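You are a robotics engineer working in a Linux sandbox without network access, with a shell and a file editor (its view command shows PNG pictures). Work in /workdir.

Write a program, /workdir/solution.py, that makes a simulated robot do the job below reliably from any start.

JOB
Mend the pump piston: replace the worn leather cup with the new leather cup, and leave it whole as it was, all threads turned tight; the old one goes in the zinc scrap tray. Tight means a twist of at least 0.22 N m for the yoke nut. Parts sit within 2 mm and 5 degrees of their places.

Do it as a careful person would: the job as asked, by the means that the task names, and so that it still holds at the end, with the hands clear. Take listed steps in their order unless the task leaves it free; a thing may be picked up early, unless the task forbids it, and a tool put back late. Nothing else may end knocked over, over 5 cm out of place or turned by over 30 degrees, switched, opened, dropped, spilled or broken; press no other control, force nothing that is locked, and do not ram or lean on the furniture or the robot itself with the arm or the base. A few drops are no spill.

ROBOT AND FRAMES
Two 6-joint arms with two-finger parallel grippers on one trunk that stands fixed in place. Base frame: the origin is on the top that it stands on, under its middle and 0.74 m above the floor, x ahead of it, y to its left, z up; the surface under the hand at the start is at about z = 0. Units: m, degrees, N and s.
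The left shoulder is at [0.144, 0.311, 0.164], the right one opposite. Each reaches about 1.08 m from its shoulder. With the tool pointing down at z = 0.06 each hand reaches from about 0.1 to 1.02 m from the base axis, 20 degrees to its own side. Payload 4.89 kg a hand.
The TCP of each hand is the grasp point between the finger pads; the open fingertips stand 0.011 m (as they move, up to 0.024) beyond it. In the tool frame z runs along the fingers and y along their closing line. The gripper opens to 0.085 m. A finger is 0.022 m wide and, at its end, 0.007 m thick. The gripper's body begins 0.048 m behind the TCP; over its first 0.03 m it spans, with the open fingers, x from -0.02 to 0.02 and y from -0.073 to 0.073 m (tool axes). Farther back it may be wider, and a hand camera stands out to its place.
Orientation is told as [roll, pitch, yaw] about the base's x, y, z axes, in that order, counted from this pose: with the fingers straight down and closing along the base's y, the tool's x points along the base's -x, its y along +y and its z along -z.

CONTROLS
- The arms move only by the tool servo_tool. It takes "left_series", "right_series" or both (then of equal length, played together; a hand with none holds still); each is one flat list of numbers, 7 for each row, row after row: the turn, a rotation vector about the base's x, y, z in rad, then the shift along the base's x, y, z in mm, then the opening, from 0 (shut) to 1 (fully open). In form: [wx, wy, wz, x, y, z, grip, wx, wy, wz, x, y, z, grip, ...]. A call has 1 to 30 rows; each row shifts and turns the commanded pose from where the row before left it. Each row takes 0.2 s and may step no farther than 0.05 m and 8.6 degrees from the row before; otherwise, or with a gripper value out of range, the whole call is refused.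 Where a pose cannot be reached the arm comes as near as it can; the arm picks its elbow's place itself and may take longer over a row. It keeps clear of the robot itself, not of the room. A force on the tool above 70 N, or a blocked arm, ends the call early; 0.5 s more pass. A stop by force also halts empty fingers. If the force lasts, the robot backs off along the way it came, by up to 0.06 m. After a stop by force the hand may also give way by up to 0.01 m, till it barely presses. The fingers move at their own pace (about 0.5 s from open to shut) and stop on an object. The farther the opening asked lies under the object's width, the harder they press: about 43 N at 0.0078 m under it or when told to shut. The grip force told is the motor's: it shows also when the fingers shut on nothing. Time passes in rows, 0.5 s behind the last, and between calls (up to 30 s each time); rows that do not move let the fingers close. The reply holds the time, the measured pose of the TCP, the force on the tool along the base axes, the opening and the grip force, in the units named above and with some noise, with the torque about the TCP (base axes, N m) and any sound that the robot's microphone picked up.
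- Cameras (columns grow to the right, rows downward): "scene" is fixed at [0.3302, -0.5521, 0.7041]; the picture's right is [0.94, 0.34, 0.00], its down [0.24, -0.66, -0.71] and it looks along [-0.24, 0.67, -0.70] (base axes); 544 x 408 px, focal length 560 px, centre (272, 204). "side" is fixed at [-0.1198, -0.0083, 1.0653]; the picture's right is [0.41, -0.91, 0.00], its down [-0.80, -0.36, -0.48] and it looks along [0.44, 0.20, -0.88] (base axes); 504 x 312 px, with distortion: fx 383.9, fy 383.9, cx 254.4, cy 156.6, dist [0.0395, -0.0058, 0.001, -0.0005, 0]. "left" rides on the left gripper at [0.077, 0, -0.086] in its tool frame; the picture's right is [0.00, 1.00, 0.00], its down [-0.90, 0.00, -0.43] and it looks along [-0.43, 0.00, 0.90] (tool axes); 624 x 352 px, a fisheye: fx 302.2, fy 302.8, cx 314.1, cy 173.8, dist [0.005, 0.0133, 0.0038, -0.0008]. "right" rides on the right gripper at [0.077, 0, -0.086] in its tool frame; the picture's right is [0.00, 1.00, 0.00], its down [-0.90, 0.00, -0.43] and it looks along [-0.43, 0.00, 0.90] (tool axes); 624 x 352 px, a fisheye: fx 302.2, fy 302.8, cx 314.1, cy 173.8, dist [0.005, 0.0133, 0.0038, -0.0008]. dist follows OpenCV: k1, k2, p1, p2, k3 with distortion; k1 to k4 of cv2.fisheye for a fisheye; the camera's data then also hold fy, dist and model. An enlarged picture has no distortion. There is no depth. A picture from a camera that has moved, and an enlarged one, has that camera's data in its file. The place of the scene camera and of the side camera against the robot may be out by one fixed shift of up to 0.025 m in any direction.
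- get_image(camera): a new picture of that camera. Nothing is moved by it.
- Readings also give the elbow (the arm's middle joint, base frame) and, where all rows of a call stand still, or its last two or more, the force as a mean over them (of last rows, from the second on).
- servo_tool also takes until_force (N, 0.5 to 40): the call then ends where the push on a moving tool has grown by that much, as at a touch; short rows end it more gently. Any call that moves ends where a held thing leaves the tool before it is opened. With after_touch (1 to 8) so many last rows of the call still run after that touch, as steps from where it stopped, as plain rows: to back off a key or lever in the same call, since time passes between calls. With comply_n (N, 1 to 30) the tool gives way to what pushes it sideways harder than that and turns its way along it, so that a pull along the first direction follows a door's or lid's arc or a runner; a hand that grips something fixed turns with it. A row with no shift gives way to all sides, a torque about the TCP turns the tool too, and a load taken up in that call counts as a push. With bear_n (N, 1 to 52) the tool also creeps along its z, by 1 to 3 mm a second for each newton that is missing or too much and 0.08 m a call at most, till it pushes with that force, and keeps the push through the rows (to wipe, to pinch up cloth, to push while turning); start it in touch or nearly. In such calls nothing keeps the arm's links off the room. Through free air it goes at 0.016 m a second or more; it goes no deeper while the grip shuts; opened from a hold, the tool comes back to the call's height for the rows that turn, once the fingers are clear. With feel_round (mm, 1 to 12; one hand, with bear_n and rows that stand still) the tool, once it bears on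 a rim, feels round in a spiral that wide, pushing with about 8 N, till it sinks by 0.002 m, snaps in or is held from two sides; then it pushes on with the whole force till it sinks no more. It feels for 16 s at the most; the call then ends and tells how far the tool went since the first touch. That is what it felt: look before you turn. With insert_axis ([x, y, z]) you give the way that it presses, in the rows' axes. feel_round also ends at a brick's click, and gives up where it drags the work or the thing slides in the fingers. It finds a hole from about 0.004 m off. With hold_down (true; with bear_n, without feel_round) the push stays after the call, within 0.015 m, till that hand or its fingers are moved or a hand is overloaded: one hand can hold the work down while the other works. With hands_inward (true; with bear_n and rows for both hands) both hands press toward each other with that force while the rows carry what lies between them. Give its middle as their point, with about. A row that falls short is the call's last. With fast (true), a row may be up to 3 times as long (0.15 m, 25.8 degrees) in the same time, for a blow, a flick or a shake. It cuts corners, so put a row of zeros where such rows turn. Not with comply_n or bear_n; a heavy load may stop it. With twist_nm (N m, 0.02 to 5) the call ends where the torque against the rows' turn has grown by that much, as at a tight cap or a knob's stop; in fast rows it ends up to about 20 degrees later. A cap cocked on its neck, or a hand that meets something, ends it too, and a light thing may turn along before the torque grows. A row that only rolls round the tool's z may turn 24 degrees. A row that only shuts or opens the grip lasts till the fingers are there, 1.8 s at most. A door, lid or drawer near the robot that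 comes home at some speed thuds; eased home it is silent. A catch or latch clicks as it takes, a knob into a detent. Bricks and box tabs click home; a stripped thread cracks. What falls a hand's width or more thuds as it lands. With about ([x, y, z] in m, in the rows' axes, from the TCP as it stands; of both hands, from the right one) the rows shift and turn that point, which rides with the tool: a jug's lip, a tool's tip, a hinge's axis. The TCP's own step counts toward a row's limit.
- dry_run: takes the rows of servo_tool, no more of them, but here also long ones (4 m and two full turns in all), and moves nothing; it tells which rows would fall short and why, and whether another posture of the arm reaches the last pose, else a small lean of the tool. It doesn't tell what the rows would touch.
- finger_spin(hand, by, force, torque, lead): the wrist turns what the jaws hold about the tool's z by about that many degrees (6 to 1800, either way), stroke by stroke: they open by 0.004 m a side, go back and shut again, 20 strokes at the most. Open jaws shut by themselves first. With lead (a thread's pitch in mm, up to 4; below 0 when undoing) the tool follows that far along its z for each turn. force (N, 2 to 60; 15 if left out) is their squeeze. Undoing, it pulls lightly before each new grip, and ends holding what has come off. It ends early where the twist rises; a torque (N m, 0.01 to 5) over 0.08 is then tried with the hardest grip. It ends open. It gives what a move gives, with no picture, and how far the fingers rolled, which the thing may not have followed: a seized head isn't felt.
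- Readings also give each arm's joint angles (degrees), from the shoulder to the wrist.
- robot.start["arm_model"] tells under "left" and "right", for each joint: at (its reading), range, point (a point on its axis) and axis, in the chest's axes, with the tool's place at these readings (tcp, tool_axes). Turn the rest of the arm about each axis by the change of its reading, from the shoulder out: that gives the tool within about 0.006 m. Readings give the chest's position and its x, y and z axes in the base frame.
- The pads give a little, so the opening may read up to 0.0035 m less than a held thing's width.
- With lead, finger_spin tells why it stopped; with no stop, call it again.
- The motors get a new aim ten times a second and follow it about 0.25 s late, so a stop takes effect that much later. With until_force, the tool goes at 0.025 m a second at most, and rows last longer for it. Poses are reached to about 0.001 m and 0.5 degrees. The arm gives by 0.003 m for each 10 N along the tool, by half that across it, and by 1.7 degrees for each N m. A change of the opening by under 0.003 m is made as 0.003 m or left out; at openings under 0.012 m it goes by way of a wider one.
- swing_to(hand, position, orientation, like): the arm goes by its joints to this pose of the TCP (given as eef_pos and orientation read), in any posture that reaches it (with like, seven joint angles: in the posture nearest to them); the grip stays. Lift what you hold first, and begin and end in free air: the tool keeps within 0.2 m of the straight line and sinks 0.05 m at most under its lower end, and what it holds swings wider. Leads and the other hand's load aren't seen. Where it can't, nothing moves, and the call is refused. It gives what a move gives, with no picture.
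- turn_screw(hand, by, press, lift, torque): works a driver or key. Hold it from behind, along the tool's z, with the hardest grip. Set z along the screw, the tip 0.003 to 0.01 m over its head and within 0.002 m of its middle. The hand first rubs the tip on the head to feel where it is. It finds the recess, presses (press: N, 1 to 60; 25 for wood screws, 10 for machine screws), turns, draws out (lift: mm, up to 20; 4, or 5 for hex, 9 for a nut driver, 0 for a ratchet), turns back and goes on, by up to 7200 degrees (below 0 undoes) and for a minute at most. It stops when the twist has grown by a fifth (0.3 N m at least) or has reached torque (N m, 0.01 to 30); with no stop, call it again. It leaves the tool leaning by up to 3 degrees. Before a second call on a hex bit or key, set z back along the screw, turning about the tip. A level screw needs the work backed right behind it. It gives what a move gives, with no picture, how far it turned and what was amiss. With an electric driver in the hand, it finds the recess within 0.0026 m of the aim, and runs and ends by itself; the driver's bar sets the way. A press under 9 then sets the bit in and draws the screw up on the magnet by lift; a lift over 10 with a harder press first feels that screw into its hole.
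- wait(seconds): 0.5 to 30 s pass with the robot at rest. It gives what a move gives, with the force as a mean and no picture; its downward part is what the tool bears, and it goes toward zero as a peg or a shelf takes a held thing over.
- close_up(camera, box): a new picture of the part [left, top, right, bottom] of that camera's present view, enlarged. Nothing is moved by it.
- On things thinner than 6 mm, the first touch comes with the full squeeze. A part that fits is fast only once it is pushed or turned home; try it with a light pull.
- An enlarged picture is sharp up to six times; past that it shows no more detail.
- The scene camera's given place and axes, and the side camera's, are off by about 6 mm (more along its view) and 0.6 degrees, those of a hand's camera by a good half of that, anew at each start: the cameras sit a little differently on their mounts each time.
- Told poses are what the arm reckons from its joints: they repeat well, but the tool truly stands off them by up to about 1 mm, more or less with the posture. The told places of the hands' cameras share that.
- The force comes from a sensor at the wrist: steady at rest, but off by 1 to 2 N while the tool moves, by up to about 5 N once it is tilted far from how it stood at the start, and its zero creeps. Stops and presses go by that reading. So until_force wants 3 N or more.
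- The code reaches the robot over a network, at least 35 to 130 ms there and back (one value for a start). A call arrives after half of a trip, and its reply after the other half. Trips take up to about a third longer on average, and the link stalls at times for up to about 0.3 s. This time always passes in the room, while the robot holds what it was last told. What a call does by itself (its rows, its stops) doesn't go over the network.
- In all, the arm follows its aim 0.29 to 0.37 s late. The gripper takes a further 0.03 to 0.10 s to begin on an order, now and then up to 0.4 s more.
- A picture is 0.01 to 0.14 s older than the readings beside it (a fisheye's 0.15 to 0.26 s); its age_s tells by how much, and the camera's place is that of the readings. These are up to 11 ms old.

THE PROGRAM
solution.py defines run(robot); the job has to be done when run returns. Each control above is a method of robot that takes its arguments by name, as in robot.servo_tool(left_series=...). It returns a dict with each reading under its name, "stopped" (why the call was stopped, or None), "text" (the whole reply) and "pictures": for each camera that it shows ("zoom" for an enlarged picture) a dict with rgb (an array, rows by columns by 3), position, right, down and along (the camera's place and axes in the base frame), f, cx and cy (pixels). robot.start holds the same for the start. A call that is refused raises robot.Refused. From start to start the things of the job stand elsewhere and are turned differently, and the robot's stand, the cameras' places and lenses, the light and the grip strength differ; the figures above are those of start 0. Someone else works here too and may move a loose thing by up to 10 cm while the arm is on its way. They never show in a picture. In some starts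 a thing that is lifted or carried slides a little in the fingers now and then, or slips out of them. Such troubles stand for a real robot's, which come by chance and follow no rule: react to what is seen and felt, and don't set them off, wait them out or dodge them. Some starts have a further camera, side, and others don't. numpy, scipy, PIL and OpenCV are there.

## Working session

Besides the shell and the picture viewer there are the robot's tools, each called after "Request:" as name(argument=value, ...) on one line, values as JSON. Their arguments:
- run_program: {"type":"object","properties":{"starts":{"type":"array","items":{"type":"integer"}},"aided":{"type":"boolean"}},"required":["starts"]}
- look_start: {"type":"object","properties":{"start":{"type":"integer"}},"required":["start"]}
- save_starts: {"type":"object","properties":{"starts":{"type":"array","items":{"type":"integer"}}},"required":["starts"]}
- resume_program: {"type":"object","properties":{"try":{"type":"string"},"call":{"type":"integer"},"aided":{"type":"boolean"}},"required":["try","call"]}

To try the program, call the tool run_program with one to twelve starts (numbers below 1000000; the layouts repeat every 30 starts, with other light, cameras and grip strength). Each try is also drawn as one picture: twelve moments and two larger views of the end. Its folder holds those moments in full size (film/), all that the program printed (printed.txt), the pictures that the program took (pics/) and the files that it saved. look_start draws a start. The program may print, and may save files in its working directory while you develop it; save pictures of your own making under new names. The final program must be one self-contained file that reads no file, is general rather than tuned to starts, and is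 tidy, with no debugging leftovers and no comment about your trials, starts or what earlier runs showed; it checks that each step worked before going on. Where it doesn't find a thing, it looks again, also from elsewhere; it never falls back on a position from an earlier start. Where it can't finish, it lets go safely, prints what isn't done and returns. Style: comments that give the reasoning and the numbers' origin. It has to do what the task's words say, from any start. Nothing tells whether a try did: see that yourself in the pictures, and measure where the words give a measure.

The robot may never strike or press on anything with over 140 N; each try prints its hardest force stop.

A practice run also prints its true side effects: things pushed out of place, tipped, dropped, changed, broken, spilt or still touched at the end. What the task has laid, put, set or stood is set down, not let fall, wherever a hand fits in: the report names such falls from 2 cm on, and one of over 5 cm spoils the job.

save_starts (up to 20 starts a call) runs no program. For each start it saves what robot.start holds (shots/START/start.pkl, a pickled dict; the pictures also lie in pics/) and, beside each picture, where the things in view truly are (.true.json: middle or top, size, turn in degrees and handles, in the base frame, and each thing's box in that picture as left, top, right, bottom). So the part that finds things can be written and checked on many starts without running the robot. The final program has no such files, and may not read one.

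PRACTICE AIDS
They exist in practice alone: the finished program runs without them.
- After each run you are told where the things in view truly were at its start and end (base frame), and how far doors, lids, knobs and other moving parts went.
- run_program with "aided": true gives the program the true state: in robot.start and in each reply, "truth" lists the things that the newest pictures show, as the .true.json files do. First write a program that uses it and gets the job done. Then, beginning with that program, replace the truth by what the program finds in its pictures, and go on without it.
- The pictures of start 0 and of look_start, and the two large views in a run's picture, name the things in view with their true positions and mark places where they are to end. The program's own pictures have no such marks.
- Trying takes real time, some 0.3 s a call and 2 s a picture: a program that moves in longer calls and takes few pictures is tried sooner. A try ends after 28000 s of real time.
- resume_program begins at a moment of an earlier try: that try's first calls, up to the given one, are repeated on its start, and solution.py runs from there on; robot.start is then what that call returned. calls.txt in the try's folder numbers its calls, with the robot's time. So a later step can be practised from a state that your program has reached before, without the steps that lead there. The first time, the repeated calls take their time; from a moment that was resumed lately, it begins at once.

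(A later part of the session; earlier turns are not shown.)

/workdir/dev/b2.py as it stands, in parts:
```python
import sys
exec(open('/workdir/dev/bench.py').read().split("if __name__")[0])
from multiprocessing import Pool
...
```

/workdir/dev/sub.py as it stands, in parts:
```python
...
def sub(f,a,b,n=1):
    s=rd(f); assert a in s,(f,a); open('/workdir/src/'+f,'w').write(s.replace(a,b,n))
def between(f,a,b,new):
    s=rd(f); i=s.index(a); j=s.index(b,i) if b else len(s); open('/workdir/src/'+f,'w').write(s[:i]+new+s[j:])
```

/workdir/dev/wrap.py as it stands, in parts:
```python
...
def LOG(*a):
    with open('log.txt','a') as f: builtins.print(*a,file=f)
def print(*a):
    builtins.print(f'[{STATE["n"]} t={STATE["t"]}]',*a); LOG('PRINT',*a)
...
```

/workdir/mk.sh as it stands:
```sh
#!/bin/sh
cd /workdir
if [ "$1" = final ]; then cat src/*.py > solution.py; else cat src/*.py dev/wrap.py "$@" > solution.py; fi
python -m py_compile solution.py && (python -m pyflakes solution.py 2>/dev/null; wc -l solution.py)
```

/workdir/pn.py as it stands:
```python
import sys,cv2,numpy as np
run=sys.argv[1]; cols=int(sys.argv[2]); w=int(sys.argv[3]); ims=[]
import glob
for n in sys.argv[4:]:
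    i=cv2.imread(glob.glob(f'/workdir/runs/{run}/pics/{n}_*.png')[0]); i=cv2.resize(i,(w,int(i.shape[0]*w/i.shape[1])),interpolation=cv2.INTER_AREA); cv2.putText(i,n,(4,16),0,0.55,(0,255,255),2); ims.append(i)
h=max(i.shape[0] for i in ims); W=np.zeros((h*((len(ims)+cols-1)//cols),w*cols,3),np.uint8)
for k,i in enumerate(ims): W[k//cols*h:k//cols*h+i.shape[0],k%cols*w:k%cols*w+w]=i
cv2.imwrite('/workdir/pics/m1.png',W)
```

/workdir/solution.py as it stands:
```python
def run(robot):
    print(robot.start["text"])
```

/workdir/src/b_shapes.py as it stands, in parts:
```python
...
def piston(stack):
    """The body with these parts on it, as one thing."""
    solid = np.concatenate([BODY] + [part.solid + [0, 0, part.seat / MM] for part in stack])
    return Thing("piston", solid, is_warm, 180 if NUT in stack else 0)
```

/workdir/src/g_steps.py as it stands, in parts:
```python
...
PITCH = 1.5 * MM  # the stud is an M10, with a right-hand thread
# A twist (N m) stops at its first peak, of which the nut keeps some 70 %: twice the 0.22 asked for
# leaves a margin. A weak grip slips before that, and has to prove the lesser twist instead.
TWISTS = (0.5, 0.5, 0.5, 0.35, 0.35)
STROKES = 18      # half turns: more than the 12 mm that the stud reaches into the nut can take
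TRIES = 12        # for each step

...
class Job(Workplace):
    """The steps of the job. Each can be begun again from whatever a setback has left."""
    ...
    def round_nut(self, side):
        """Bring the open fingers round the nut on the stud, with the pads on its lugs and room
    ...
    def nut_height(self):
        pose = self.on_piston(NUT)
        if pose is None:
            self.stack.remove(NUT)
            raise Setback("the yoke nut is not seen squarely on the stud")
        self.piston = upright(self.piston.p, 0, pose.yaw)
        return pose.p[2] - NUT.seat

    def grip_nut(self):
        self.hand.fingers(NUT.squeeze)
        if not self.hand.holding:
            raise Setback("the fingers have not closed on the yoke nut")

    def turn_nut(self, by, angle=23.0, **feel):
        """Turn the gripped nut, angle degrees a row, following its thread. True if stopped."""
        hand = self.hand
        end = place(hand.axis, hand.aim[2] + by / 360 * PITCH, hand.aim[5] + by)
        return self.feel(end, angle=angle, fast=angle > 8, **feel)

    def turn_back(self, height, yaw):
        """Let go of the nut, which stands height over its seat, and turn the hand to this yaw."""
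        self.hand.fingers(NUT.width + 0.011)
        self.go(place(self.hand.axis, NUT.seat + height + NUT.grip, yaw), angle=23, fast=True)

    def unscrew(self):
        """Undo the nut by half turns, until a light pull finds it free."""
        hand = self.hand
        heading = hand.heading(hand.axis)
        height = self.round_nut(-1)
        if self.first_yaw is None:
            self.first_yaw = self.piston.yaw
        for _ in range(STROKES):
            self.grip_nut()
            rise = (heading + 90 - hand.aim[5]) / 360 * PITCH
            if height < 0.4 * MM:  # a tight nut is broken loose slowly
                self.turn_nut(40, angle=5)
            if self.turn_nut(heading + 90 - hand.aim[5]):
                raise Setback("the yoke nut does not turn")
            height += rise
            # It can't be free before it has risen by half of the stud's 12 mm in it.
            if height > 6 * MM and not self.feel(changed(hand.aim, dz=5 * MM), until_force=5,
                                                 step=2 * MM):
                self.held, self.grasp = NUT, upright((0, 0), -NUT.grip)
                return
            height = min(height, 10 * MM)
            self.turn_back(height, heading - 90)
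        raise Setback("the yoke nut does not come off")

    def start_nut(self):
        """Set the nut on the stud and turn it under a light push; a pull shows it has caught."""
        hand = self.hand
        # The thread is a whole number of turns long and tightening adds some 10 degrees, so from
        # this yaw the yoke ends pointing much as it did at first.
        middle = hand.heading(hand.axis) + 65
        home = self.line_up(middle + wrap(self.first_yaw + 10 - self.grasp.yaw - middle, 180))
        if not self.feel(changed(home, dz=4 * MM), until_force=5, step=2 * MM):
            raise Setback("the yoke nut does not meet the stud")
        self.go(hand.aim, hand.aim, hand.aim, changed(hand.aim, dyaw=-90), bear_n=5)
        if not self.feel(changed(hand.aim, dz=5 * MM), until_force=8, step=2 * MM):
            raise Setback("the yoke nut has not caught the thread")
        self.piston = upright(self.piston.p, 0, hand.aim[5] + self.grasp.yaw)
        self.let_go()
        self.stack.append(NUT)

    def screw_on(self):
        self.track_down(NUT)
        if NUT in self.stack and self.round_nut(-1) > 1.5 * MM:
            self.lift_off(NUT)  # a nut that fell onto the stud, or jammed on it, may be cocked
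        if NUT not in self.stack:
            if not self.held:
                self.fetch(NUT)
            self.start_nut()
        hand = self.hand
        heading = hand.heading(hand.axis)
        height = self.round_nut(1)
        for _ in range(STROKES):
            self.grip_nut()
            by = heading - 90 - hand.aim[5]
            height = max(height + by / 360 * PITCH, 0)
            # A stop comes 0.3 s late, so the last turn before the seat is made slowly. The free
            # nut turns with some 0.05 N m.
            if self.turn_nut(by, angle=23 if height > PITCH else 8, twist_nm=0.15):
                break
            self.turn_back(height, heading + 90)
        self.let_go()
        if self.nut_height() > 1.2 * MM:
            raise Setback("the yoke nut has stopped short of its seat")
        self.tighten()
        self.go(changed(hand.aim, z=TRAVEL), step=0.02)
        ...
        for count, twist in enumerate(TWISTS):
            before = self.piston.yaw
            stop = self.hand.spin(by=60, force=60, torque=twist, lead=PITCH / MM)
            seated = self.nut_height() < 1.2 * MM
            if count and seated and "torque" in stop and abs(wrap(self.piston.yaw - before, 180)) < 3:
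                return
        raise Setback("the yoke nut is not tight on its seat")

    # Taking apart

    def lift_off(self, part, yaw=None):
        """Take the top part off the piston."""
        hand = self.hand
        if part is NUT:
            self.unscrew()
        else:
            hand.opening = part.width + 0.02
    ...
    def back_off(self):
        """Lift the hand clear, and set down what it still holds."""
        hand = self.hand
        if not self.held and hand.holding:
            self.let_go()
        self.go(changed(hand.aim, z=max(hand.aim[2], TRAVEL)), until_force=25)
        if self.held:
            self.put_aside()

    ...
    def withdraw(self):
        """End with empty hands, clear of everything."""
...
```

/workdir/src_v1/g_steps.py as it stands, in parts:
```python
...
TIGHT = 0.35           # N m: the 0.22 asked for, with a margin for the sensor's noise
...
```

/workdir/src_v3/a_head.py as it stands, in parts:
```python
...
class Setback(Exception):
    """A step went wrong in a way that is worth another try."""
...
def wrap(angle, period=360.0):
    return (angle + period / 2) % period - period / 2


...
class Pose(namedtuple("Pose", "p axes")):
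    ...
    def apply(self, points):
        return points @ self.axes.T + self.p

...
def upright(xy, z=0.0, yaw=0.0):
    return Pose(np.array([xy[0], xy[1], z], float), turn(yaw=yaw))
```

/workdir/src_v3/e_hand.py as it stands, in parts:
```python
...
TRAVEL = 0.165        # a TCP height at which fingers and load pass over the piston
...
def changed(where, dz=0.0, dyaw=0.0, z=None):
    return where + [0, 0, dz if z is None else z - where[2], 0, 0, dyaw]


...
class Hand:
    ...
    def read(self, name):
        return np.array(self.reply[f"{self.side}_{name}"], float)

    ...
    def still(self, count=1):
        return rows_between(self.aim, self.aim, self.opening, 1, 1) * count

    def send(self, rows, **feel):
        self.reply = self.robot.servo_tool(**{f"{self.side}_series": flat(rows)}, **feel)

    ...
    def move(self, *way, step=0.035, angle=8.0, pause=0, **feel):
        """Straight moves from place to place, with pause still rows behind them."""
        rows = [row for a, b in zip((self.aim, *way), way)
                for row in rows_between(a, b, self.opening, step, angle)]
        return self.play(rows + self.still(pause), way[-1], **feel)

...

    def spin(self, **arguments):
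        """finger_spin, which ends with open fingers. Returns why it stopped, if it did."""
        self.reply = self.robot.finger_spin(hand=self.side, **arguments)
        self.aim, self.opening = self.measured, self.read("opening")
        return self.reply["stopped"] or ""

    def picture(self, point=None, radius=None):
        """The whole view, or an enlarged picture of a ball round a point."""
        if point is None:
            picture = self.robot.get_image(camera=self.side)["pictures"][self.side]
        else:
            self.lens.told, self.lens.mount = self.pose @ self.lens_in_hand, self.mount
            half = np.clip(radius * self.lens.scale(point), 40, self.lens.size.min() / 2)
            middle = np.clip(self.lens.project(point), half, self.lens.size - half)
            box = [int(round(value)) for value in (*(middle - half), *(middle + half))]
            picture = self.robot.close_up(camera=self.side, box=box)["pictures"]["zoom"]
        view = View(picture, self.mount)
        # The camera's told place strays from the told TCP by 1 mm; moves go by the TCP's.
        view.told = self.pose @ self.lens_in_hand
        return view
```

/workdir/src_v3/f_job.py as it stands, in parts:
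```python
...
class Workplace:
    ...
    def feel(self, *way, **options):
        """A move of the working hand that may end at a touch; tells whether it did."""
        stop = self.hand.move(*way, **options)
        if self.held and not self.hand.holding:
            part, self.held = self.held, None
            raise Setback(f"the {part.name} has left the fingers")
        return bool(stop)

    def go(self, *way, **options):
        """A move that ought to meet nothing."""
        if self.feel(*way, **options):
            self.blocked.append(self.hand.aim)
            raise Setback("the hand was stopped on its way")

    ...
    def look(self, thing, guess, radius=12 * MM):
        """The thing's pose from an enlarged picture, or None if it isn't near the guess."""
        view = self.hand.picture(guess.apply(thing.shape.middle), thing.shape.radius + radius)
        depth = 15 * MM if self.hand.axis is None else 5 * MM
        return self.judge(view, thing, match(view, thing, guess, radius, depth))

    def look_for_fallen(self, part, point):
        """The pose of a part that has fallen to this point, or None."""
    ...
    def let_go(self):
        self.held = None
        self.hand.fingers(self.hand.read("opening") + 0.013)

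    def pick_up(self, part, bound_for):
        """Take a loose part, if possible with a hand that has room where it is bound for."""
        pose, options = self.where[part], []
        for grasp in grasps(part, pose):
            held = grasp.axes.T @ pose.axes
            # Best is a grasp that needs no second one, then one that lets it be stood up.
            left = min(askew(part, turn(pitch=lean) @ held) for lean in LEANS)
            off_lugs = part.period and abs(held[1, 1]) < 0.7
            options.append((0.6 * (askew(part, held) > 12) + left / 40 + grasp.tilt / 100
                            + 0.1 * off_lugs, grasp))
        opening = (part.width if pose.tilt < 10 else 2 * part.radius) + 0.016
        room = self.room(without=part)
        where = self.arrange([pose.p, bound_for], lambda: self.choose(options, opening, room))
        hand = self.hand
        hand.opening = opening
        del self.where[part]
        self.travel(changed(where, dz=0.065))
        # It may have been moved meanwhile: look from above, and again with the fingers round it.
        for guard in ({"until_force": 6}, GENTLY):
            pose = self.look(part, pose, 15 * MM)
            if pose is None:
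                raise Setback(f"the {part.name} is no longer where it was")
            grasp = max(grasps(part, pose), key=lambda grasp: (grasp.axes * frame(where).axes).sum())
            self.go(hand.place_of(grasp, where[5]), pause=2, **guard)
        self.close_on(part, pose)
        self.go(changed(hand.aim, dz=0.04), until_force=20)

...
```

```bash
cd /workdir && cut -c1-260 runs/029_start64/log.txt; python pn.py 026_start64 7 220 476 479 481 483 485 488 491 495 501 503 505 508 510 512 515 519 525 528 530; sed -n 420,476p runs/026_start64/calls.txt | awk '{printf "%s %s %s; ",$1,$2,substr($4,1,5)}'
```

```text
## on_piston yoke nut
256 P0 close_up right [205, 137, 421, 352]
      TRUE new leather cup [0.301, 0.1, 0.067] 166.0 0 [0.058, 0.075]
      TRUE spreader ring [0.3, 0.1, 0.076] 147.0 0 [0.062, 0.09]
      TRUE yoke nut [0.3, 0.1, 0.11] -68.0 0 [0.09, 0.13]
      TRUE worn leather cup [0.3, -0.152, 0.013] -91.0 0 [0.004, 0.021]
      TRUE scrap [0.3, -0.15, 0.004] -90.0 None 
    best_fit 0.85 [300.2, 100.2, 89.8] [0.3, -0.0, 22.6] tilt 0 n18
257 finge r t=989.0 1 [0, 0, 0] g0 {'by': 60, 'force': 60, 'torque': 0.5, 'lead': 1.5} -> [300.1, 100.0, 116.8] [0.1, 0.1, 4.5] F [0.9, 1.0, 1.6] T -0.02 53.8 0.0 fingers rolled: 8.0 strokes: 2 stopped: the twist at the wrist rose to the torque asked for
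## on_piston yoke nut
258 P1 close_up right [206, 137, 421, 352]
      TRUE yoke nut [0.3, 0.1, 0.11] -77.0 0 [0.09, 0.13]
    best_fit 0.82 [300.2, 100.0, 90.0] [-0.1, -0.3, 13.3] tilt 0 n18
259 finge r t=1003.1 1 [0, 0, 0] g0 {'by': 60, 'force': 60, 'torque': 0.5, 'lead': 1.5} -> [300.5, 100.1, 117.0] [0.0, 0.1, 2.1] F [1.2, 0.3, 1.0] T -0.01 53.8 0.0 fingers rolled: 0.0 strokes: 2 stopped: the twist at the wrist rose to the torque asked for
## on_piston yoke nut
260 P2 close_up right [205, 137, 421, 352]
    best_fit 0.79 [300.3, 100.0, 89.7] [-0.2, 0.1, 13.3] tilt 0 n18
420 963.4 servo; 421 964.9 servo; 422 967.2 servo; 423 968.4 servo; 424 972.2 servo; 425 973.3 servo; 426 973.4 close; 427 988.5 finge; 428 988.5 close; 429 996.5 finge; 430 996.6 close; 431 1024.1 finge; 432 1024.2 close; 433 1038.7 finge; 434 1038.8 close; 435 1052.7 finge; 436 1052.8 close; 437 1056.1 servo; 438 1059.6 servo; 439 1059.7 close; 440 1061.2 servo; 441 1063.8 servo; 442 1065.4 servo; 443 1065.5 close; 444 1067.1 servo; 445 1069.8 servo; 446 1070.9 servo; 447 1071.8 servo; 448 1072.9 servo; 449 1073.0 close; 450 1080.8 finge; 451 1080.8 close; 452 1095.4 finge; 453 1095.5 close; 454 1111.7 finge; 455 1111.8 close; 456 1125.8 finge; 457 1125.9 close; 458 1139.4 finge; 459 1139.5 close; 460 1142.8 servo; 461 1146.3 servo; 462 1146.4 close; 463 1147.9 servo; 464 1150.5 servo; 465 1152.1 servo; 466 1152.2 close; 467 1153.7 servo; 468 1156.3 servo; 469 1157.5 servo; 470 1158.4 servo; 471 1159.5 servo; 472 1159.6 close; 473 1173.8 finge; 474 1174.0 close; 475 1187.6 finge; 476 1187.7 close; 
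```

View /workdir/pics/m1.png

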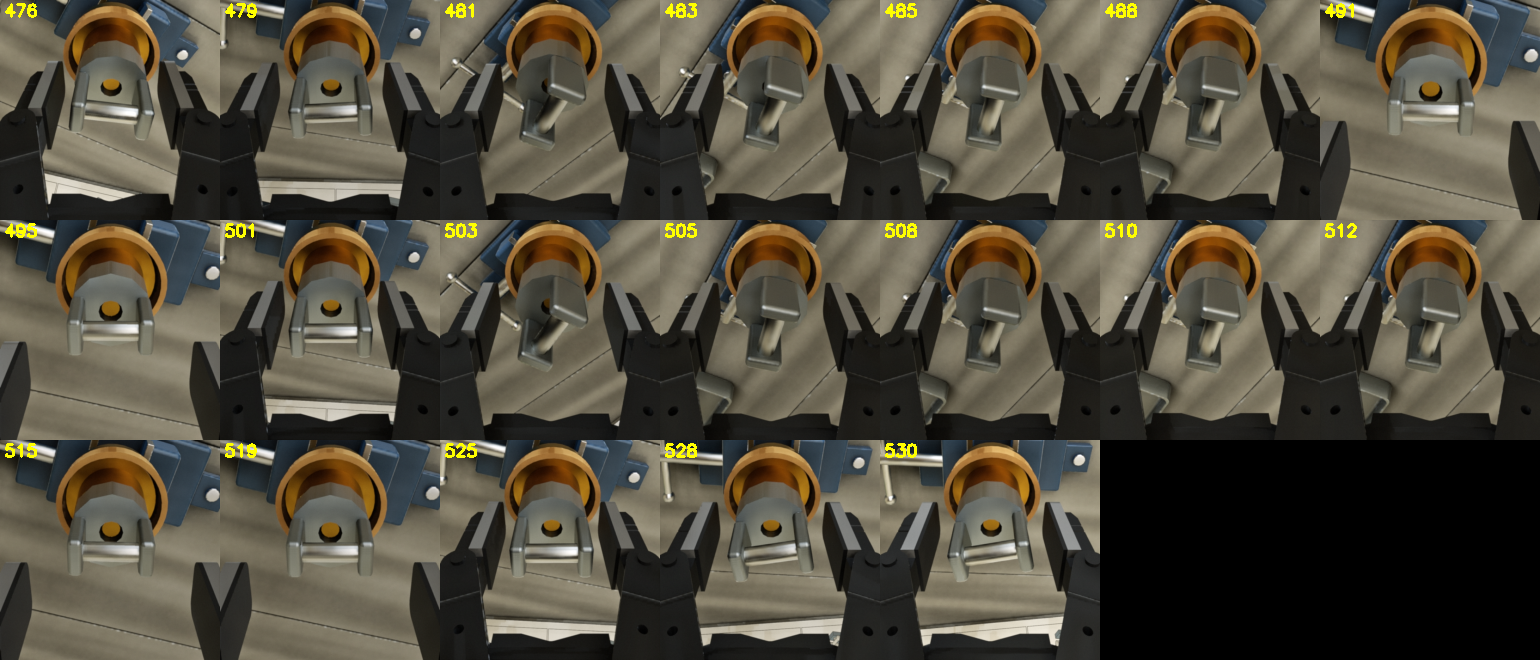

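```bash
cd /workdir && cat > dev/x.py <<'EOF'

def _run(robot):
    job=Job(robot); h=job.hand; h.aim=h.measured; h.opening=h.read('opening')
    job.piston=upright(job.piston.p,0,h.aim[5]); job.nut_height()
    for name,dz,dyaw,n in (('body',0,0,14),('lugs',0.0135,0,12),('flats',0,-45,10)):
        job.turn_back(dz,h.aim[5]+wrap(job.piston.yaw-h.aim[5],180)+dyaw); y0=job.piston.yaw
        job.grip_nut(); ts=[]
        for i in range(n):
            h.move(changed(h.aim,dyaw=-1.5)); ts.append(float(h.read('wrist_torque')[2]))
            if ts[-1]<-0.65: break
        for i in range(3):
            h.send(h.still(3)); ts.append(float(h.read('wrist_torque')[2]))
        o=h.read('opening'); job.turn_back(0,h.aim[5]+wrap(job.piston.yaw-h.aim[5],180)); h.send(h.still(2)); job.nut_height(); print(name,o,ts,round(y0,1),round(job.piston.yaw,1))
EOF
./mk.sh dev/r.py dev/x.py
```

```text
1616 solution.py
```

Request:
resume_program(try="026_start64", call=426, aided=true)

```text
start 64: the program ran to its end; ended at 1042 s after 69 calls; force stops 0; side effects: none; picture: runs/030_start64/film.png
truly, at the start (base frame, m): new leather cup middle [0.244, 0.285, 0.009], turned 166.0 degrees; spreader ring middle [0.3, 0.1, 0.076], turned -90.0 degrees; yoke nut middle [0.3, 0.1, 0.11], turned -90.0 degrees; worn leather cup middle [0.3, 0.1, 0.067], turned -90.0 degrees; scrap top [0.3, -0.15, 0.004], turned -90.0 degrees; tool box lid middle [0.619, 0.55, 0.167], turned to -0.0 degrees (shut 0.0, open 105.0); leaflet middle [0.612, 0.1, 0.133], turned -80.0 degrees; oil can middle [0.52, -0.26, 0.093], turned -75.0 degrees; tool box middle [0.62, 0.55, 0.062], turned -92.0 degrees; zinc scrap tray middle [0.3, -0.15, 0.011], turned -90.0 degrees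; pipe wrench middle [0.43, 0.57, 0.015], turned -84.0 degrees
truly, at the end (base frame, m): new leather cup middle [0.301, 0.1, 0.067], turned 165.0 degrees; spreader ring middle [0.3, 0.1, 0.076], turned 147.0 degrees; yoke nut middle [0.3, 0.1, 0.11], turned -76.0 degrees; worn leather cup middle [0.3, -0.152, 0.013], turned -91.0 degrees; scrap top [0.3, -0.15, 0.004], turned -90.0 degrees; zinc scrap tray middle [0.3, -0.15, 0.011], turned -90.0 degrees; leaflet middle [0.612, 0.1, 0.133], turned -80.0 degrees
truly, parts that move: tool box lid turns from 0 (shut) to 105 (open) degrees: -0 at the start, -0 to -0 on the way, -0 at the end
[280 t=997.6] body 0.0363 [0.3, 0.29, 0.25, 0.23, 0.13, 0.46, 0.48, 0.56, 0.67, 0.62, 0.04, 0.2, 0.32, 0.53, 0.4, 0.3, 0.28] 22.6 15.4
[302 t=1021.5] lugs 0.0371 [0.56, 0.85, 0.82, 0.88, 0.68, 0.68, 0.66, 0.49, 0.62, 0.59, 0.43, 0.55, 0.23, 0.31, 0.28] 15.4 14.7
[322 t=1042.3] flats 0.0359 [0.55, 0.54, 0.55, 0.49, 0.45, 0.41, 0.4, 0.38, 0.34, 0.31, 0.03, -0.03, 0.05] 14.7 14.5
cpu 3 robot 1042.3
```

```bash
cd /workdir && cat > /tmp/e.py <<'EOF'
import sys; sys.path.insert(0,'/workdir/dev')
from sub import *
between('g_steps.py','# A twist (N m) stops','STROKES =','''TIGHT = 0.44      # N m: twice what the job asks for, as the nut keeps only some 70 % of a twist
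''')
between('g_steps.py','''        self.let_go()
        if self.nut_height() > 1.2 * MM:''','    # Taking apart','''        self.let_go()
        self.check_nut_seated()
        self.tighten()
        self.go(changed(hand.aim, z=TRAVEL), step=0.02, pause=2)
        self.check_nut_seated()

    def check_nut_seated(self):
        if self.nut_height() > 1.2 * MM:
            raise Setback("the yoke nut has stopped short of its seat")

    def tighten(self):
        """Turn the seated nut on in small steps, until it has stood the twist three times."""
        hand, proofs = self.hand, 0
        # 14 mm higher the pads hold the flat lugs alone, round which they can't slide so easily.
        self.turn_back(14 * MM, hand.aim[5] + wrap(self.piston.yaw - hand.aim[5], 180))
        self.grip_nut()
        for _ in range(40):
            twist = hand.read("wrist_torque")[2]  # read at rest, half a second after the step
            proofs += twist >= TIGHT
            if proofs == 3:
                self.let_go()
                return
            # Arm and pads give some 2.5 degrees per N m, and the pads creep: aim a little higher.
            self.turn_nut(-max(2.5 * (TIGHT + 0.2 - twist), 0))
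        raise Setback("the yoke nut does not get tight")

''')
between('e_hand.py','    def spin(self','    def picture(','')
sub('g_steps.py','''            if height > 6 * MM and not self.feel(changed(hand.aim, dz=5 * MM), until_force=5,
                                                 step=2 * MM):
''','''            if height > 6 * MM and not self.thread_holds():
''')
sub('g_steps.py','''        if not self.feel(changed(hand.aim, dz=5 * MM), until_force=8, step=2 * MM):
''','''        if not self.thread_holds():
''')
sub('g_steps.py','''    def unscrew(self):''','''    def thread_holds(self):
        """Pull lightly on the gripped nut; the way is well over what arm and pads give."""
        return self.feel(changed(self.hand.aim, dz=12 * MM), until_force=8, step=2 * MM)

    def unscrew(self):''')
sub('g_steps.py','''        self.go(changed(hand.aim, z=max(hand.aim[2], TRAVEL)), until_force=25)
        if self.held:
''','''        clear = changed(hand.aim, z=max(hand.aim[2], TRAVEL))
        if self.feel(clear, until_force=25):  # what won't come up is held by something else
            self.let_go()
            self.go(clear, until_force=25)
        if self.held:
''')
sub('f_job.py','''            pose = self.look(part, pose, 15 * MM)
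            if pose is None:
                raise Setback(f"the {part.name} is no longer where it was")
''','''            pose, spot = self.look(part, pose, 15 * MM), pose.apply(part.shape.middle)
            if pose is None:
                pose = self.look_for_fallen(part, spot)
                if pose:
                    self.where[part] = pose
                raise Setback(f"the {part.name} does not lie as it was last seen")
''')
sub('g_steps.py','TRIES = 12 ','TRIES = 15 ')
EOF
python /tmp/e.py; cat > dev/epi.py <<'EOF'

def loosen_test(self):
    h=self.hand; self.round_nut(-1); y0=self.piston.yaw
    self.turn_back(0.014,h.aim[5]); self.grip_nut(); ts=[]
    for i in range(24):
        self.turn_nut(0.6); ts.append(round(-float(h.read('wrist_torque')[2])*100))
    self.let_go(); self.nut_height(); print('loosen',ts,round(y0,1),round(self.piston.yaw,1))
_wd=Job.withdraw
def _wd2(self):
    if NUT in self.stack and NEW in self.stack:
        LOG('#### EPILOGUE'); loosen_test(self)
    _wd(self)
Job.withdraw=_wd2
EOF
cat > dev/x.py <<'EOF'

def _run(robot):
    job=Job(robot); h=job.hand; h.aim=h.measured; h.opening=h.read('opening')
    job.piston=upright(job.piston.p,0,h.aim[5]); job.nut_height(); job.tighten(); job.withdraw()
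EOF
./mk.sh dev/r.py dev/epi.py dev/x.py
```

```text
1631 solution.py
```

Request:
resume_program(try="026_start64", call=426, aided=true)

```text
start 64: the program ran to its end; ended at 1021 s after 47 calls; force stops 0; side effects: none; picture: runs/031_start64/film.png
truly, at the start (base frame, m): new leather cup middle [0.244, 0.285, 0.009], turned 166.0 degrees; spreader ring middle [0.3, 0.1, 0.076], turned -90.0 degrees; yoke nut middle [0.3, 0.1, 0.11], turned -90.0 degrees; worn leather cup middle [0.3, 0.1, 0.067], turned -90.0 degrees; scrap top [0.3, -0.15, 0.004], turned -90.0 degrees; tool box lid middle [0.619, 0.55, 0.167], turned to -0.0 degrees (shut 0.0, open 105.0); leaflet middle [0.612, 0.1, 0.133], turned -80.0 degrees; oil can middle [0.52, -0.26, 0.093], turned -75.0 degrees; tool box middle [0.62, 0.55, 0.062], turned -92.0 degrees; zinc scrap tray middle [0.3, -0.15, 0.011], turned -90.0 degrees; pipe wrench middle [0.43, 0.57, 0.015], turned -84.0 degrees
truly, at the end (base frame, m): new leather cup middle [0.301, 0.1, 0.067], turned 166.0 degrees; spreader ring middle [0.3, 0.1, 0.076], turned 147.0 degrees; yoke nut middle [0.3, 0.1, 0.11], turned -56.0 degrees; worn leather cup middle [0.3, -0.152, 0.013], turned -91.0 degrees; scrap top [0.3, -0.15, 0.004], turned -90.0 degrees; leaflet middle [0.612, 0.1, 0.133], turned -80.0 degrees; zinc scrap tray middle [0.3, -0.15, 0.011], turned -90.0 degrees
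truly, parts that move: tool box lid turns from 0 (shut) to 105 (open) degrees: -0 at the start, -0 to -0 on the way, -0 at the end
[298 t=1016.9] loosen [10, 8, 18, 8, 24, 19, 1, 7, 16, 24, 25, 29, 22, 12, 13, -2, 5, -2, 5, 7, 7, 4, -2, 6] 20.4 34.3
cpu 2 robot 1021.1
```

```bash
cd /workdir && sed 's/ \[[^]]*\] g\([0-9]*\)/ g\1/; s/{.*}//' runs/031_start64/log.txt | grep -v "TRUE [nsw]" | cut -c1-150 | head -48; echo; sed 's/ \[[^]]*\] g\([0-9]*\)/ g\1/; s/{.*}//' runs/030_start64/log.txt | grep -v "TRUE [nsw]" | cut -c1-150 | head -48
```

```text
## on_piston yoke nut
256 P0 close_up right [206, 137, 421, 352]
      TRUE yoke nut [0.3, 0.1, 0.11] -68.0 0 [0.09, 0.13]
    best_fit 0.86 [300.1, 100.1, 89.7] [0.3, -0.0, 22.6] tilt 0 n18
257 servo r t=976.2 1 g47  -> [300.0, 100.0, 116.7] [0.0, 0.1, 30.3] F [1.4, 0.8, 0.8] T 0.0 46.0 0.1
258 servo r t=977.1 1 g47  -> [299.9, 100.1, 130.3] [0.1, 0.0, 22.4] F [1.0, 1.3, 0.0] T -0.02 46.0 0.0
259 servo r t=978.2 1 g24  -> [300.0, 100.1, 130.5] [0.1, 0.0, 22.4] F [1.4, 2.0, 0.4] T 0.1 33.9 26.2
260 servo r t=979.1 1 g24  -> [300.0, 100.1, 130.4] [0.0, 0.0, 21.7] F [1.4, 0.6, 1.6] T 0.11 33.9 26.3
261 servo r t=980.1 1 g24  -> [300.0, 100.1, 130.4] [0.0, 0.0, 20.6] F [1.0, -0.2, 1.0] T 0.43 33.9 26.7
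262 servo r t=981.0 1 g24  -> [300.0, 100.1, 130.4] [0.0, 0.0, 20.4] F [1.3, 0.2, 0.3] T 0.53 33.9 26.6
263 servo r t=981.9 1 g24  -> [300.0, 100.1, 130.4] [0.0, 0.0, 19.9] F [1.4, -0.1, 0.6] T 0.61 33.9 25.7
264 servo r t=982.9 1 g24  -> [300.0, 100.1, 130.4] [0.0, 0.1, 19.7] F [1.1, -0.2, 0.4] T 0.54 33.9 27.0
265 servo r t=984.0 1 g47  -> [300.0, 100.1, 130.4] [0.0, 0.0, 19.1] F [1.0, 0.4, 0.2] T -0.03 47.2 0.1
#### EPILOGUE
266 servo r t=985.3 3 g56  -> [299.9, 100.0, 165.0] [0.0, 0.0, 21.8] F [1.7, 0.5, 0.2] T -0.03 56.6 0.1
## on_piston yoke nut
267 P1 close_up right [233, 113, 394, 274]
      TRUE yoke nut [0.3, 0.1, 0.11] -70.0 0 [0.09, 0.13]
    best_fit 0.81 [299.8, 99.9, 90.8] [-0.1, -0.3, 20.4] tilt 0 n18
268 servo r t=987.0 1 g56  -> [299.9, 100.0, 164.9] [0.0, 0.0, 20.1] F [1.2, 0.7, 0.9] T -0.03 56.6 0.1
269 servo r t=989.7 2 g56  -> [300.2, 100.2, 116.6] [0.0, 0.0, 20.1] F [1.5, 1.0, 0.8] T -0.01 56.6 0.1
270 servo r t=990.8 1 g47  -> [300.2, 100.2, 116.5] [0.0, 0.0, 20.1] F [1.4, 1.0, 0.9] T -0.01 47.2 0.0
271 servo r t=991.7 1 g47  -> [300.2, 100.1, 129.9] [0.0, 0.0, 20.1] F [1.9, 0.7, 0.8] T 0.0 47.2 0.1
272 servo r t=992.9 1 g24  -> [300.3, 100.2, 130.1] [0.0, 0.0, 20.1] F [1.9, 1.0, 1.5] T 0.0 33.9 25.5
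273 servo r t=993.8 1 g24  -> [300.3, 100.2, 130.1] [0.0, 0.0, 20.3] F [2.1, 1.8, 0.8] T -0.1 33.9 25.9
274 servo r t=994.7 1 g24  -> [300.3, 100.2, 130.1] [0.0, 0.0, 21.0] F [1.8, 0.8, 0.7] T -0.08 33.9 26.1
275 servo r t=995.7 1 g24  -> [300.3, 100.2, 130.1] [0.0, 0.0, 21.7] F [1.3, 1.4, 1.7] T -0.18 33.9 26.2
276 servo r t=996.6 1 g24  -> [300.3, 100.2, 130.1] [0.0, 0.0, 22.2] F [2.1, 1.1, 1.2] T -0.08 33.9 25.7
277 servo r t=997.5 1 g24  -> [300.3, 100.2, 130.1] [0.0, 0.0, 22.9] F [2.8, 5.1, 0.1] T -0.24 33.9 25.9
278 servo r t=998.4 1 g24  -> [300.2, 100.1, 130.1] [0.1, -0.1, 23.2] F [2.2, 4.3, 0.4] T -0.19 33.9 25.8
279 servo r t=999.4 1 g24  -> [300.2, 100.1, 130.1] [0.1, -0.2, 24.1] F [2.4, 5.2, 0.6] T -0.01 33.9 25.9
280 servo r t=1000.3 1 g24  -> [300.1, 100.1, 130.1] [0.1, -0.4, 24.6] F [2.1, 5.7, 0.7] T -0.07 33.9 26.0
281 servo r t=1001.4 1 g24  -> [300.2, 100.1, 130.1] [0.1, -0.3, 25.0] F [2.8, 5.4, 0.7] T -0.16 33.9 25.9
282 servo r t=1002.3 1 g24  -> [300.1, 100.1, 130.1] [0.2, -0.4, 25.6] F [2.4, 4.5, 0.2] T -0.24 33.9 25.5
283 servo r t=1003.3 1 g24  -> [300.1, 100.1, 130.1] [0.1, -0.3, 26.0] F [1.6, 0.7, 0.3] T -0.25 33.9 26.2
284 servo r t=1004.2 1 g24  -> [300.1, 100.1, 130.1] [0.1, -0.4, 26.8] F [2.5, 4.3, 0.3] T -0.29 33.9 25.6
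285 servo r t=1005.1 1 g24  -> [300.2, 100.2, 130.1] [0.0, -0.1, 27.6] F [1.9, 0.7, 0.2] T -0.22 33.9 25.9
286 servo r t=1006.1 1 g24  -> [300.2, 100.2, 130.1] [0.0, -0.1, 28.1] F [2.3, 5.6, 0.1] T -0.12 33.9 25.4
287 servo r t=1007.0 1 g24  -> [300.1, 100.1, 130.1] [0.1, -0.2, 28.8] F [2.3, 5.1, 0.4] T -0.13 33.9 26.0
288 servo r t=1007.9 1 g24  -> [300.1, 100.1, 130.1] [0.2, -0.3, 29.4] F [2.1, 5.5, 0.3] T 0.02 33.9 25.6
289 servo r t=1008.9 1 g24  -> [300.1, 100.1, 130.1] [0.1, -0.2, 30.2] F [2.4, 3.7, 0.2] T -0.05 33.9 25.5
290 servo r t=1009.8 1 g24  -> [300.1, 100.1, 130.1] [0.1, -0.2, 30.8] F [2.6, 5.8, 0.2] T 0.02 33.9 25.3
291 servo r t=1010.7 1 g24  -> [300.1, 100.1, 130.1] [0.1, -0.2, 31.3] F [2.8, 4.0, 0.5] T -0.05 33.9 25.8
292 servo r t=1011.6 1 g24  -> [300.1, 100.1, 130.1] [0.1, -0.2, 31.8] F [3.5, 5.2, 0.5] T -0.07 33.9 25.6
293 servo r t=1012.6 1 g24  -> [300.1, 100.1, 130.1] [0.1, -0.2, 32.4] F [3.4, 3.9, 0.6] T -0.07 33.9 26.1
294 servo r t=1013.5 1 g24  -> [300.1, 100.1, 130.1] [0.1, -0.2, 33.2] F [1.7, 5.1, 0.5] T -0.04 33.9 25.8
295 servo r t=1014.4 1 g24  -> [300.1, 100.1, 130.1] [0.1, -0.2, 33.8] F [1.8, 5.1, 0.5] T 0.02 33.9 25.7
296 servo r t=1015.4 1 g24  -> [300.1, 100.1, 130.1] [0.1, -0.2, 34.3] F [3.2, 4.4, 0.8] T -0.06 33.9 25.7

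## on_piston yoke nut
256 P0 close_up right [206, 137, 421, 352]
      TRUE yoke nut [0.3, 0.1, 0.11] -68.0 0 [0.09, 0.13]
    best_fit 0.86 [300.1, 100.1, 89.7] [0.3, -0.0, 22.6] tilt 0 n18
257 servo r t=975.4 1 g47  -> [300.0, 100.0, 116.7] [0.0, 0.1, 30.3] F [1.4, 0.9, 1.0] T 0.0 46.0 0.1
258 servo r t=976.3 1 g47  -> [299.9, 100.1, 115.6] [0.0, 0.1, 22.5] F [1.4, 0.6, 1.1] T -0.01 46.0 0.0
259 servo r t=977.4 1 g24  -> [299.8, 100.1, 116.1] [0.0, 0.1, 22.5] F [1.2, 0.3, 1.0] T -0.05 35.9 28.3
260 servo r t=978.4 1 g24  -> [299.9, 100.1, 116.1] [0.0, 0.1, 21.6] F [1.5, 0.3, 0.9] T 0.3 35.9 28.8
261 servo r t=979.3 1 g24  -> [299.8, 100.1, 116.1] [0.0, 0.1, 20.1] F [1.9, 0.2, 1.7] T 0.29 35.9 28.9
262 servo r t=980.2 1 g24  -> [299.8, 100.1, 116.1] [0.0, 0.1, 18.4] F [1.3, 0.1, 1.9] T 0.25 35.9 28.9
263 servo r t=981.1 1 g24  -> [299.8, 100.1, 116.1] [0.0, 0.1, 17.0] F [1.4, 0.3, 1.5] T 0.23 35.5 28.7
264 servo r t=982.1 1 g24  -> [299.8, 100.1, 116.1] [0.0, 0.1, 15.3] F [0.4, 0.2, 2.6] T 0.13 35.5 28.7
265 servo r t=983.0 1 g24  -> [299.8, 100.0, 116.1] [0.0, 0.1, 14.3] F [1.2, 0.2, 1.4] T 0.46 35.5 29.3
266 servo r t=983.9 1 g24  -> [299.7, 100.0, 116.1] [0.0, 0.1, 13.1] F [1.7, 0.4, 0.8] T 0.48 35.5 28.4
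267 servo r t=984.9 1 g24  -> [299.7, 100.0, 116.1] [0.0, 0.1, 11.3] F [1.4, 0.5, 0.5] T 0.56 35.9 28.5
268 servo r t=985.8 1 g24  -> [299.6, 100.0, 116.1] [0.0, 0.2, 10.2] F [1.2, 0.5, 1.0] T 0.67 35.9 29.3
269 servo r t=986.7 1 g24  -> [299.5, 100.0, 116.1] [0.0, 0.2, 8.8] F [1.6, 2.0, 0.7] T 0.62 36.3 29.2
270 servo r t=987.6 1 g24  -> [299.5, 100.1, 116.0] [-0.1, 0.2, 6.2] F [-1.0, -4.8, 4.2] T 0.04 36.3 28.8
271 servo r t=988.6 1 g24  -> [299.5, 100.0, 116.0] [0.0, 0.2, 5.0] F [1.4, 1.3, 2.6] T 0.2 36.3 28.4
272 servo r t=989.5 1 g24  -> [299.5, 100.0, 115.9] [0.0, 0.2, 3.6] F [1.6, 1.6, 2.0] T 0.32 36.3 29.0
273 servo r t=990.4 1 g24  -> [299.5, 100.0, 115.9] [0.0, 0.2, 2.4] F [1.7, 1.7, 0.5] T 0.53 36.3 29.2
274 servo r t=991.7 3 g24  -> [299.5, 100.0, 115.9] [0.0, 0.2, 2.2] F [0.9, 0.9, 0.4] T 0.4 36.3 28.0
275 servo r t=993.1 3 g24  -> [299.5, 100.0, 115.9] [0.0, 0.2, 2.0] F [0.9, 1.1, 0.4] T 0.3 36.3 29.1
276 servo r t=994.4 3 g24  -> [299.5, 100.0, 115.9] [0.0, 0.2, 2.0] F [0.3, -0.1, 0.2] T 0.28 36.3 29.3
277 servo r t=995.5 1 g47  -> [300.5, 99.7, 115.9] [0.0, 0.2, 1.5] F [1.0, 1.4, 0.2] T -0.01 47.2 0.0
278 servo r t=996.4 1 g47  -> [300.9, 100.4, 115.9] [-0.1, -0.2, 21.8] F [0.9, 0.8, 0.8] T 0.01 47.2 0.0
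279 servo r t=997.6 2 g47  -> [300.9, 100.4, 115.9] [-0.1, -0.2, 21.7] F [1.1, 0.7, 0.7] T 0.01 47.2 0.1
## on_piston yoke nut
280 P1 close_up right [204, 134, 422, 352]
      TRUE yoke nut [0.3, 0.1, 0.11] -75.0 0 [0.09, 0.13]
    best_fit 0.86 [300.2, 100.0, 90.0] [0.3, -0.1, 15.4] tilt 0 n18
PRINT body 0.0363 [0.3, 0.29, 0.25, 0.23, 0.13, 0.46, 0.48, 0.56, 0.67, 0.62, 0.04, 0.2, 0.32, 0.53, 0.4, 0.3, 0.28] 22.6 15.4
281 servo r t=999.2 1 g47  -> [300.9, 100.4, 115.9] [-0.1, -0.2, 21.7] F [1.1, 0.8, 0.6] T 0.0 47.2 0.0
282 servo r t=1000.1 1 g47  -> [300.5, 100.3, 129.4] [-0.1, -0.2, 14.7] F [2.0, 0.6, 0.5] T -0.02 47.2 0.1
283 servo r t=1001.3 1 g24  -> [300.6, 100.3, 129.5] [-0.1, -0.2, 14.7] F [2.6, 1.6, 0.4] T 0.04 33.9 26.6
284 servo r t=1002.2 1 g24  -> [300.6, 100.3, 129.5] [-0.1, -0.2, 14.2] F [2.3, 0.1, 1.4] T 0.56 33.9 26.0
285 servo r t=1003.1 1 g24  -> [300.6, 100.3, 129.5] [-0.1, -0.1, 13.1] F [1.9, -0.4, 1.1] T 0.85 34.3 26.9
286 servo r t=1004.1 1 g24  -> [300.6, 100.2, 129.4] [-0.1, -0.1, 11.9] F [1.3, -0.5, 1.5] T 0.82 34.7 27.7
287 servo r t=1005.0 1 g24  -> [300.5, 100.2, 129.4] [-0.1, -0.1, 10.3] F [2.2, 0.5, 0.7] T 0.88 34.7 28.4
288 servo r t=1005.9 1 g24  -> [300.7, 100.2, 129.4] [-0.1, -0.1, 8.3] F [2.4, 0.7, 0.3] T 0.68 35.5 28.4
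289 servo r t=1006.9 1 g24  -> [300.8, 100.2, 129.3] [-0.1, -0.1, 6.9] F [2.1, 0.3, 1.1] T 0.68 35.5 29.1
290 servo r t=1007.8 1 g24  -> [300.5, 100.2, 129.3] [-0.1, -0.2, 5.5] F [3.2, -1.9, 0.9] T 0.66 35.9 28.8
291 servo r t=1008.9 1 g24  -> [300.5, 100.1, 129.3] [-0.1, -0.2, 3.9] F [2.4, 0.3, 0.4] T 0.49 36.3 29.0
292 servo r t=1009.8 1 g24  -> [300.9, 100.1, 129.3] [-0.1, -0.2, 2.4] F [3.2, 0.5, 0.5] T 0.62 36.3 28.4
293 servo r t=1010.7 1 g24  -> [300.4, 100.1, 129.3] [-0.1, -0.3, 0.8] F [2.9, -2.6, 1.6] T 0.59 36.7 28.8
294 servo r t=1012.5 1 g24  -> [300.5, 100.1, 129.3] [-0.1, -0.3, -1.2] F [1.4, -0.5, 0.3] T 0.43 36.7 28.8
295 servo r t=1013.4 1 g24  -> [300.7, 100.0, 129.4] [0.0, -0.3, -2.3] F [2.4, 0.0, 0.2] T 0.55 37.1 29.0
296 servo r t=1014.8 3 g24  -> [300.7, 100.0, 129.4] [-0.1, -0.3, -2.6] F [2.7, 0.6, 0.1] T 0.23 37.1 29.3
```

```bash
cd /workdir && cat > dev/x.py <<'EOF'

def _run(robot):
    job=Job(robot); h=job.hand; h.aim=h.measured; h.opening=h.read('opening')
    job.piston=upright(job.piston.p,0,h.aim[5]); job.nut_height()
    def series(d,n):
        job.turn_back(0.014,h.aim[5]+wrap(job.piston.yaw-h.aim[5],180)); job.grip_nut()
        for i in range(n):
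            job.turn_nut(d); ts=[float(h.read('wrist_torque')[2])]
            for k in range(3):
                l=robot.get_image(camera='right') if k==0 else robot.wait(seconds=0.5)
                if k==0: y=[t['yaw'] for t in l['truth'] if t['name']=='yoke nut']
                if 'right_wrist_torque' in l: ts.append(l['right_wrist_torque'][2])
            job.nut_height(); builtins.print(d,'hand',h.read('orientation')[2],'nut',y,round(job.piston.yaw,1),ts,h.read('opening'))
    series(-0.8,14); series(0.8,18)
EOF
./mk.sh dev/r.py dev/x.py
```

```text
1628 solution.py
```

Request:
resume_program(try="026_start64", call=426, aided=true)

```text
start 64: the program ran to its end; ended at 1108 s after 169 calls; force stops 0; side effects: pp yoke is still touched; picture: runs/032_start64/film.png
truly, at the start (base frame, m): new leather cup middle [0.244, 0.285, 0.009], turned 166.0 degrees; spreader ring middle [0.3, 0.1, 0.076], turned -90.0 degrees; yoke nut middle [0.3, 0.1, 0.11], turned -90.0 degrees; worn leather cup middle [0.3, 0.1, 0.067], turned -90.0 degrees; scrap top [0.3, -0.15, 0.004], turned -90.0 degrees; tool box lid middle [0.619, 0.55, 0.167], turned to -0.0 degrees (shut 0.0, open 105.0); leaflet middle [0.612, 0.1, 0.133], turned -80.0 degrees; oil can middle [0.52, -0.26, 0.093], turned -75.0 degrees; tool box middle [0.62, 0.55, 0.062], turned -92.0 degrees; zinc scrap tray middle [0.3, -0.15, 0.011], turned -90.0 degrees; pipe wrench middle [0.43, 0.57, 0.015], turned -84.0 degrees
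truly, at the end (base frame, m): new leather cup middle [0.301, 0.1, 0.067], turned 166.0 degrees; spreader ring middle [0.3, 0.1, 0.076], turned 148.0 degrees; yoke nut middle [0.3, 0.1, 0.11], turned -74.0 degrees; worn leather cup middle [0.3, -0.152, 0.013], turned -91.0 degrees; scrap top [0.3, -0.15, 0.004], turned -90.0 degrees; zinc scrap tray middle [0.3, -0.15, 0.011], turned -90.0 degrees; leaflet middle [0.612, 0.1, 0.133], turned -80.0 degrees
truly, parts that move: tool box lid turns from 0 (shut) to 105 (open) degrees: -0 at the start, -0 to -0 on the way, -0 at the end
-0.8 hand 21.9 nut [-69.0] 22.5 [-0.05, -0.07, -0.07] 0.0339
-0.8 hand 21.0 nut [-69.0] 21.6 [0.17, -0.03, -0.12] 0.0339
-0.8 hand 20.5 nut [-69.0] 21.3 [0.12, -0.02, -0.08] 0.0339
-0.8 hand 19.6 nut [-70.0] 20.6 [0.22, 0.01, 0.11] 0.0339
-0.8 hand 19.0 nut [-71.0] 19.9 [0.26, -0.05, 0.09] 0.0339
-0.8 hand 18.5 nut [-71.0] 19.7 [0.37, 0.33, 0.21] 0.0339
-0.8 hand 17.6 nut [-72.0] 18.9 [0.33, 0.26, 0.22] 0.0339
-0.8 hand 16.9 nut [-72.0] 18.1 [0.38, 0.32, 0.27] 0.0339
-0.8 hand 15.9 nut [-73.0] 17.3 [0.43, 0.29, 0.27] 0.0339
-0.8 hand 15.4 nut [-74.0] 17.0 [0.42, 0.33, 0.33] 0.0339
-0.8 hand 14.5 nut [-74.0] 16.1 [0.55, 0.44, 0.29] 0.0343
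-0.8 hand 13.9 nut [-75.0] 15.4 [0.4, 0.43, 0.33] 0.0343
-0.8 hand 13.0 nut [-76.0] 14.7 [0.53, 0.45, 0.38] 0.0343
-0.8 hand 12.3 nut [-76.0] 14.3 [0.6, 0.43, 0.43] 0.0343
0.8 hand 13.6 nut [-76.0] 14.1 [-0.45, -0.39, -0.17] 0.0339
0.8 hand 14.2 nut [-76.0] 14.3 [-0.47, -0.48, -0.49] 0.0339
0.8 hand 14.7 nut [-76.0] 14.3 [-0.41, -0.29, -0.58] 0.0339
0.8 hand 15.3 nut [-76.0] 14.4 [-0.75, -0.5, -0.3] 0.0343
0.8 hand 16.0 nut [-76.0] 14.5 [-0.87, -0.57, -0.73] 0.0343
0.8 hand 16.6 nut [-76.0] 14.6 [-0.79, -0.47, -0.38] 0.0343
0.8 hand 17.6 nut [-75.0] 14.7 [-0.95, -0.55, -0.75] 0.0347
0.8 hand 18.5 nut [-75.0] 15.1 [-0.82, -0.71, -0.85] 0.0347
0.8 hand 19.3 nut [-75.0] 15.2 [-0.89, -0.6, -0.46] 0.0351
0.8 hand 19.9 nut [-75.0] 15.1 [-0.88, -0.48, -0.6] 0.0351
0.8 hand 20.6 nut [-75.0] 14.8 [-0.74, -0.67, -0.26] 0.0351
0.8 hand 21.7 nut [-74.0] 15.3 [-0.79, -0.65, -0.68] 0.0355
0.8 hand 22.5 nut [-74.0] 15.5 [-0.76, -0.75, -0.63] 0.0355
0.8 hand 23.3 nut [-74.0] 15.7 [-0.75, -0.37, -0.47] 0.0355
0.8 hand 24.2 nut [-74.0] 15.8 [-0.72, -0.71, -0.18] 0.0359
0.8 hand 25.0 nut [-74.0] 16.2 [-0.68, -0.54, -0.37] 0.0359
0.8 hand 25.9 nut [-74.0] 16.4 [-0.72, -0.4, -0.33] 0.0359
0.8 hand 26.8 nut [-74.0] 16.6 [-0.68, -0.68, -0.65] 0.0363
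cpu 21 robot 1107.6
```

```bash
cd /workdir && for r in runs/018_* runs/019_* runs/024_* runs/025_* runs/027_*; do echo $r $(grep -m1 "g24" $r/log.txt | awk '{print $NF}') $(grep -m1 "look_in_hand" $r/log.txt) $(grep -c "until_force': 5} .*g24\|3 \[.*, 5.0\] g24" $r/log.txt); done
```

```text
runs/018_start0 43.1 look_in_hand (True, '[0.1, -0.1, -25.9] [0.2, -0.1, 0.5]') 4
runs/018_start11 35.8 look_in_hand (True, '[0.6, 0.2, -27.4] [0.8, 0.5, 4.0]') 6
runs/018_start12 36.5 look_in_hand (True, '[0.3, 0.0, -26.6] [0.2, -0.1, 0.7]') 5
runs/018_start13 27.0 look_in_hand (True, '[0.5, -0.1, -26.1] [0.3, -0.5, -0.2]') 6
runs/018_start3 36.0 look_in_hand (True, '[0.7, -0.1, -26.0] [-0.1, -0.5, 1.4]') 6
runs/018_start6 33.1 look_in_hand (True, '[0.0, -0.1, -26.1] [0.3, -0.2, -0.9]') 6
runs/019_start0 43.3 look_in_hand (True, '[0.3, -0.1, -25.6] [0.3, -0.4, 0.7]') 6
runs/019_start1 41.7 look_in_hand (True, '[1.0, -0.1, -29.4] [0.1, -0.2, -7.3]') 6
runs/019_start10 44.7 look_in_hand (True, '[-0.1, -0.1, -26.2] [0.1, -0.3, -0.4]') 6
runs/019_start2 36.0 look_in_hand (True, '[2.1, -0.1, -26.1] [0.1, 0.6, -0.2]') 6
runs/019_start4 43.2 look_in_hand (True, '[0.6, 0.1, -26.3] [0.1, -0.5, 1.2]') 6
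runs/019_start5 33.8 look_in_hand (True, '[0.2, 0.1, -26.2] [0.3, 0.0, 1.5]') 6
runs/019_start8 39.3 look_in_hand (True, '[0.2, 0.1, -26.0] [0.0, -0.3, 0.3]') 6
runs/019_start9 37.8 look_in_hand (True, '[0.7, -0.0, -26.3] [-0.0, -0.5, 0.4]') 6
runs/024_start17 35.5 look_in_hand (True, '[0.0, -0.1, -25.9] [0.2, -0.7, -0.2]') 6
runs/024_start43 36.8 look_in_hand (True, '[3.1, -0.1, -26.5] [0.0, 0.2, 0.4]') 6
runs/025_start12 36.9 look_in_hand (True, '[-0.1, 0.1, -25.6] [-0.2, -0.2, 2.4]') 5
runs/025_start18 43.1 look_in_hand (True, '[0.4, -0.0, -26.1] [0.2, -0.0, -0.6]') 5
runs/025_start30 33.3 look_in_hand (True, '[-0.4, -0.1, -26.6] [-0.2, -0.3, 6.1]') 6
runs/025_start36 30.9 look_in_hand (True, '[0.7, -0.1, -27.1] [0.8, 0.4, 1.1]') 6
runs/025_start44 29.3 look_in_hand (True, '[0.6, -0.4, -26.8] [-0.1, -0.0, 4.2]') 6
runs/025_start49 32.9 look_in_hand (True, '[0.2, -0.1, -26.4] [0.4, -0.6, -0.6]') 5
runs/025_start7 37.1 look_in_hand (True, '[0.3, -0.0, -26.6] [-0.2, -0.4, -1.1]') 6
runs/025_start8 39.4 look_in_hand (True, '[0.2, 0.0, -26.6] [0.2, -0.1, 4.0]') 5
runs/027_start62 40.1 look_in_hand (True, '[0.6, -0.1, -26.7] [-0.2, 0.3, 4.3]') 6
runs/027_start64 28.8 look_in_hand (True, '[0.2, -0.1, -26.6] [-0.2, -0.4, 2.5]') 7
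```

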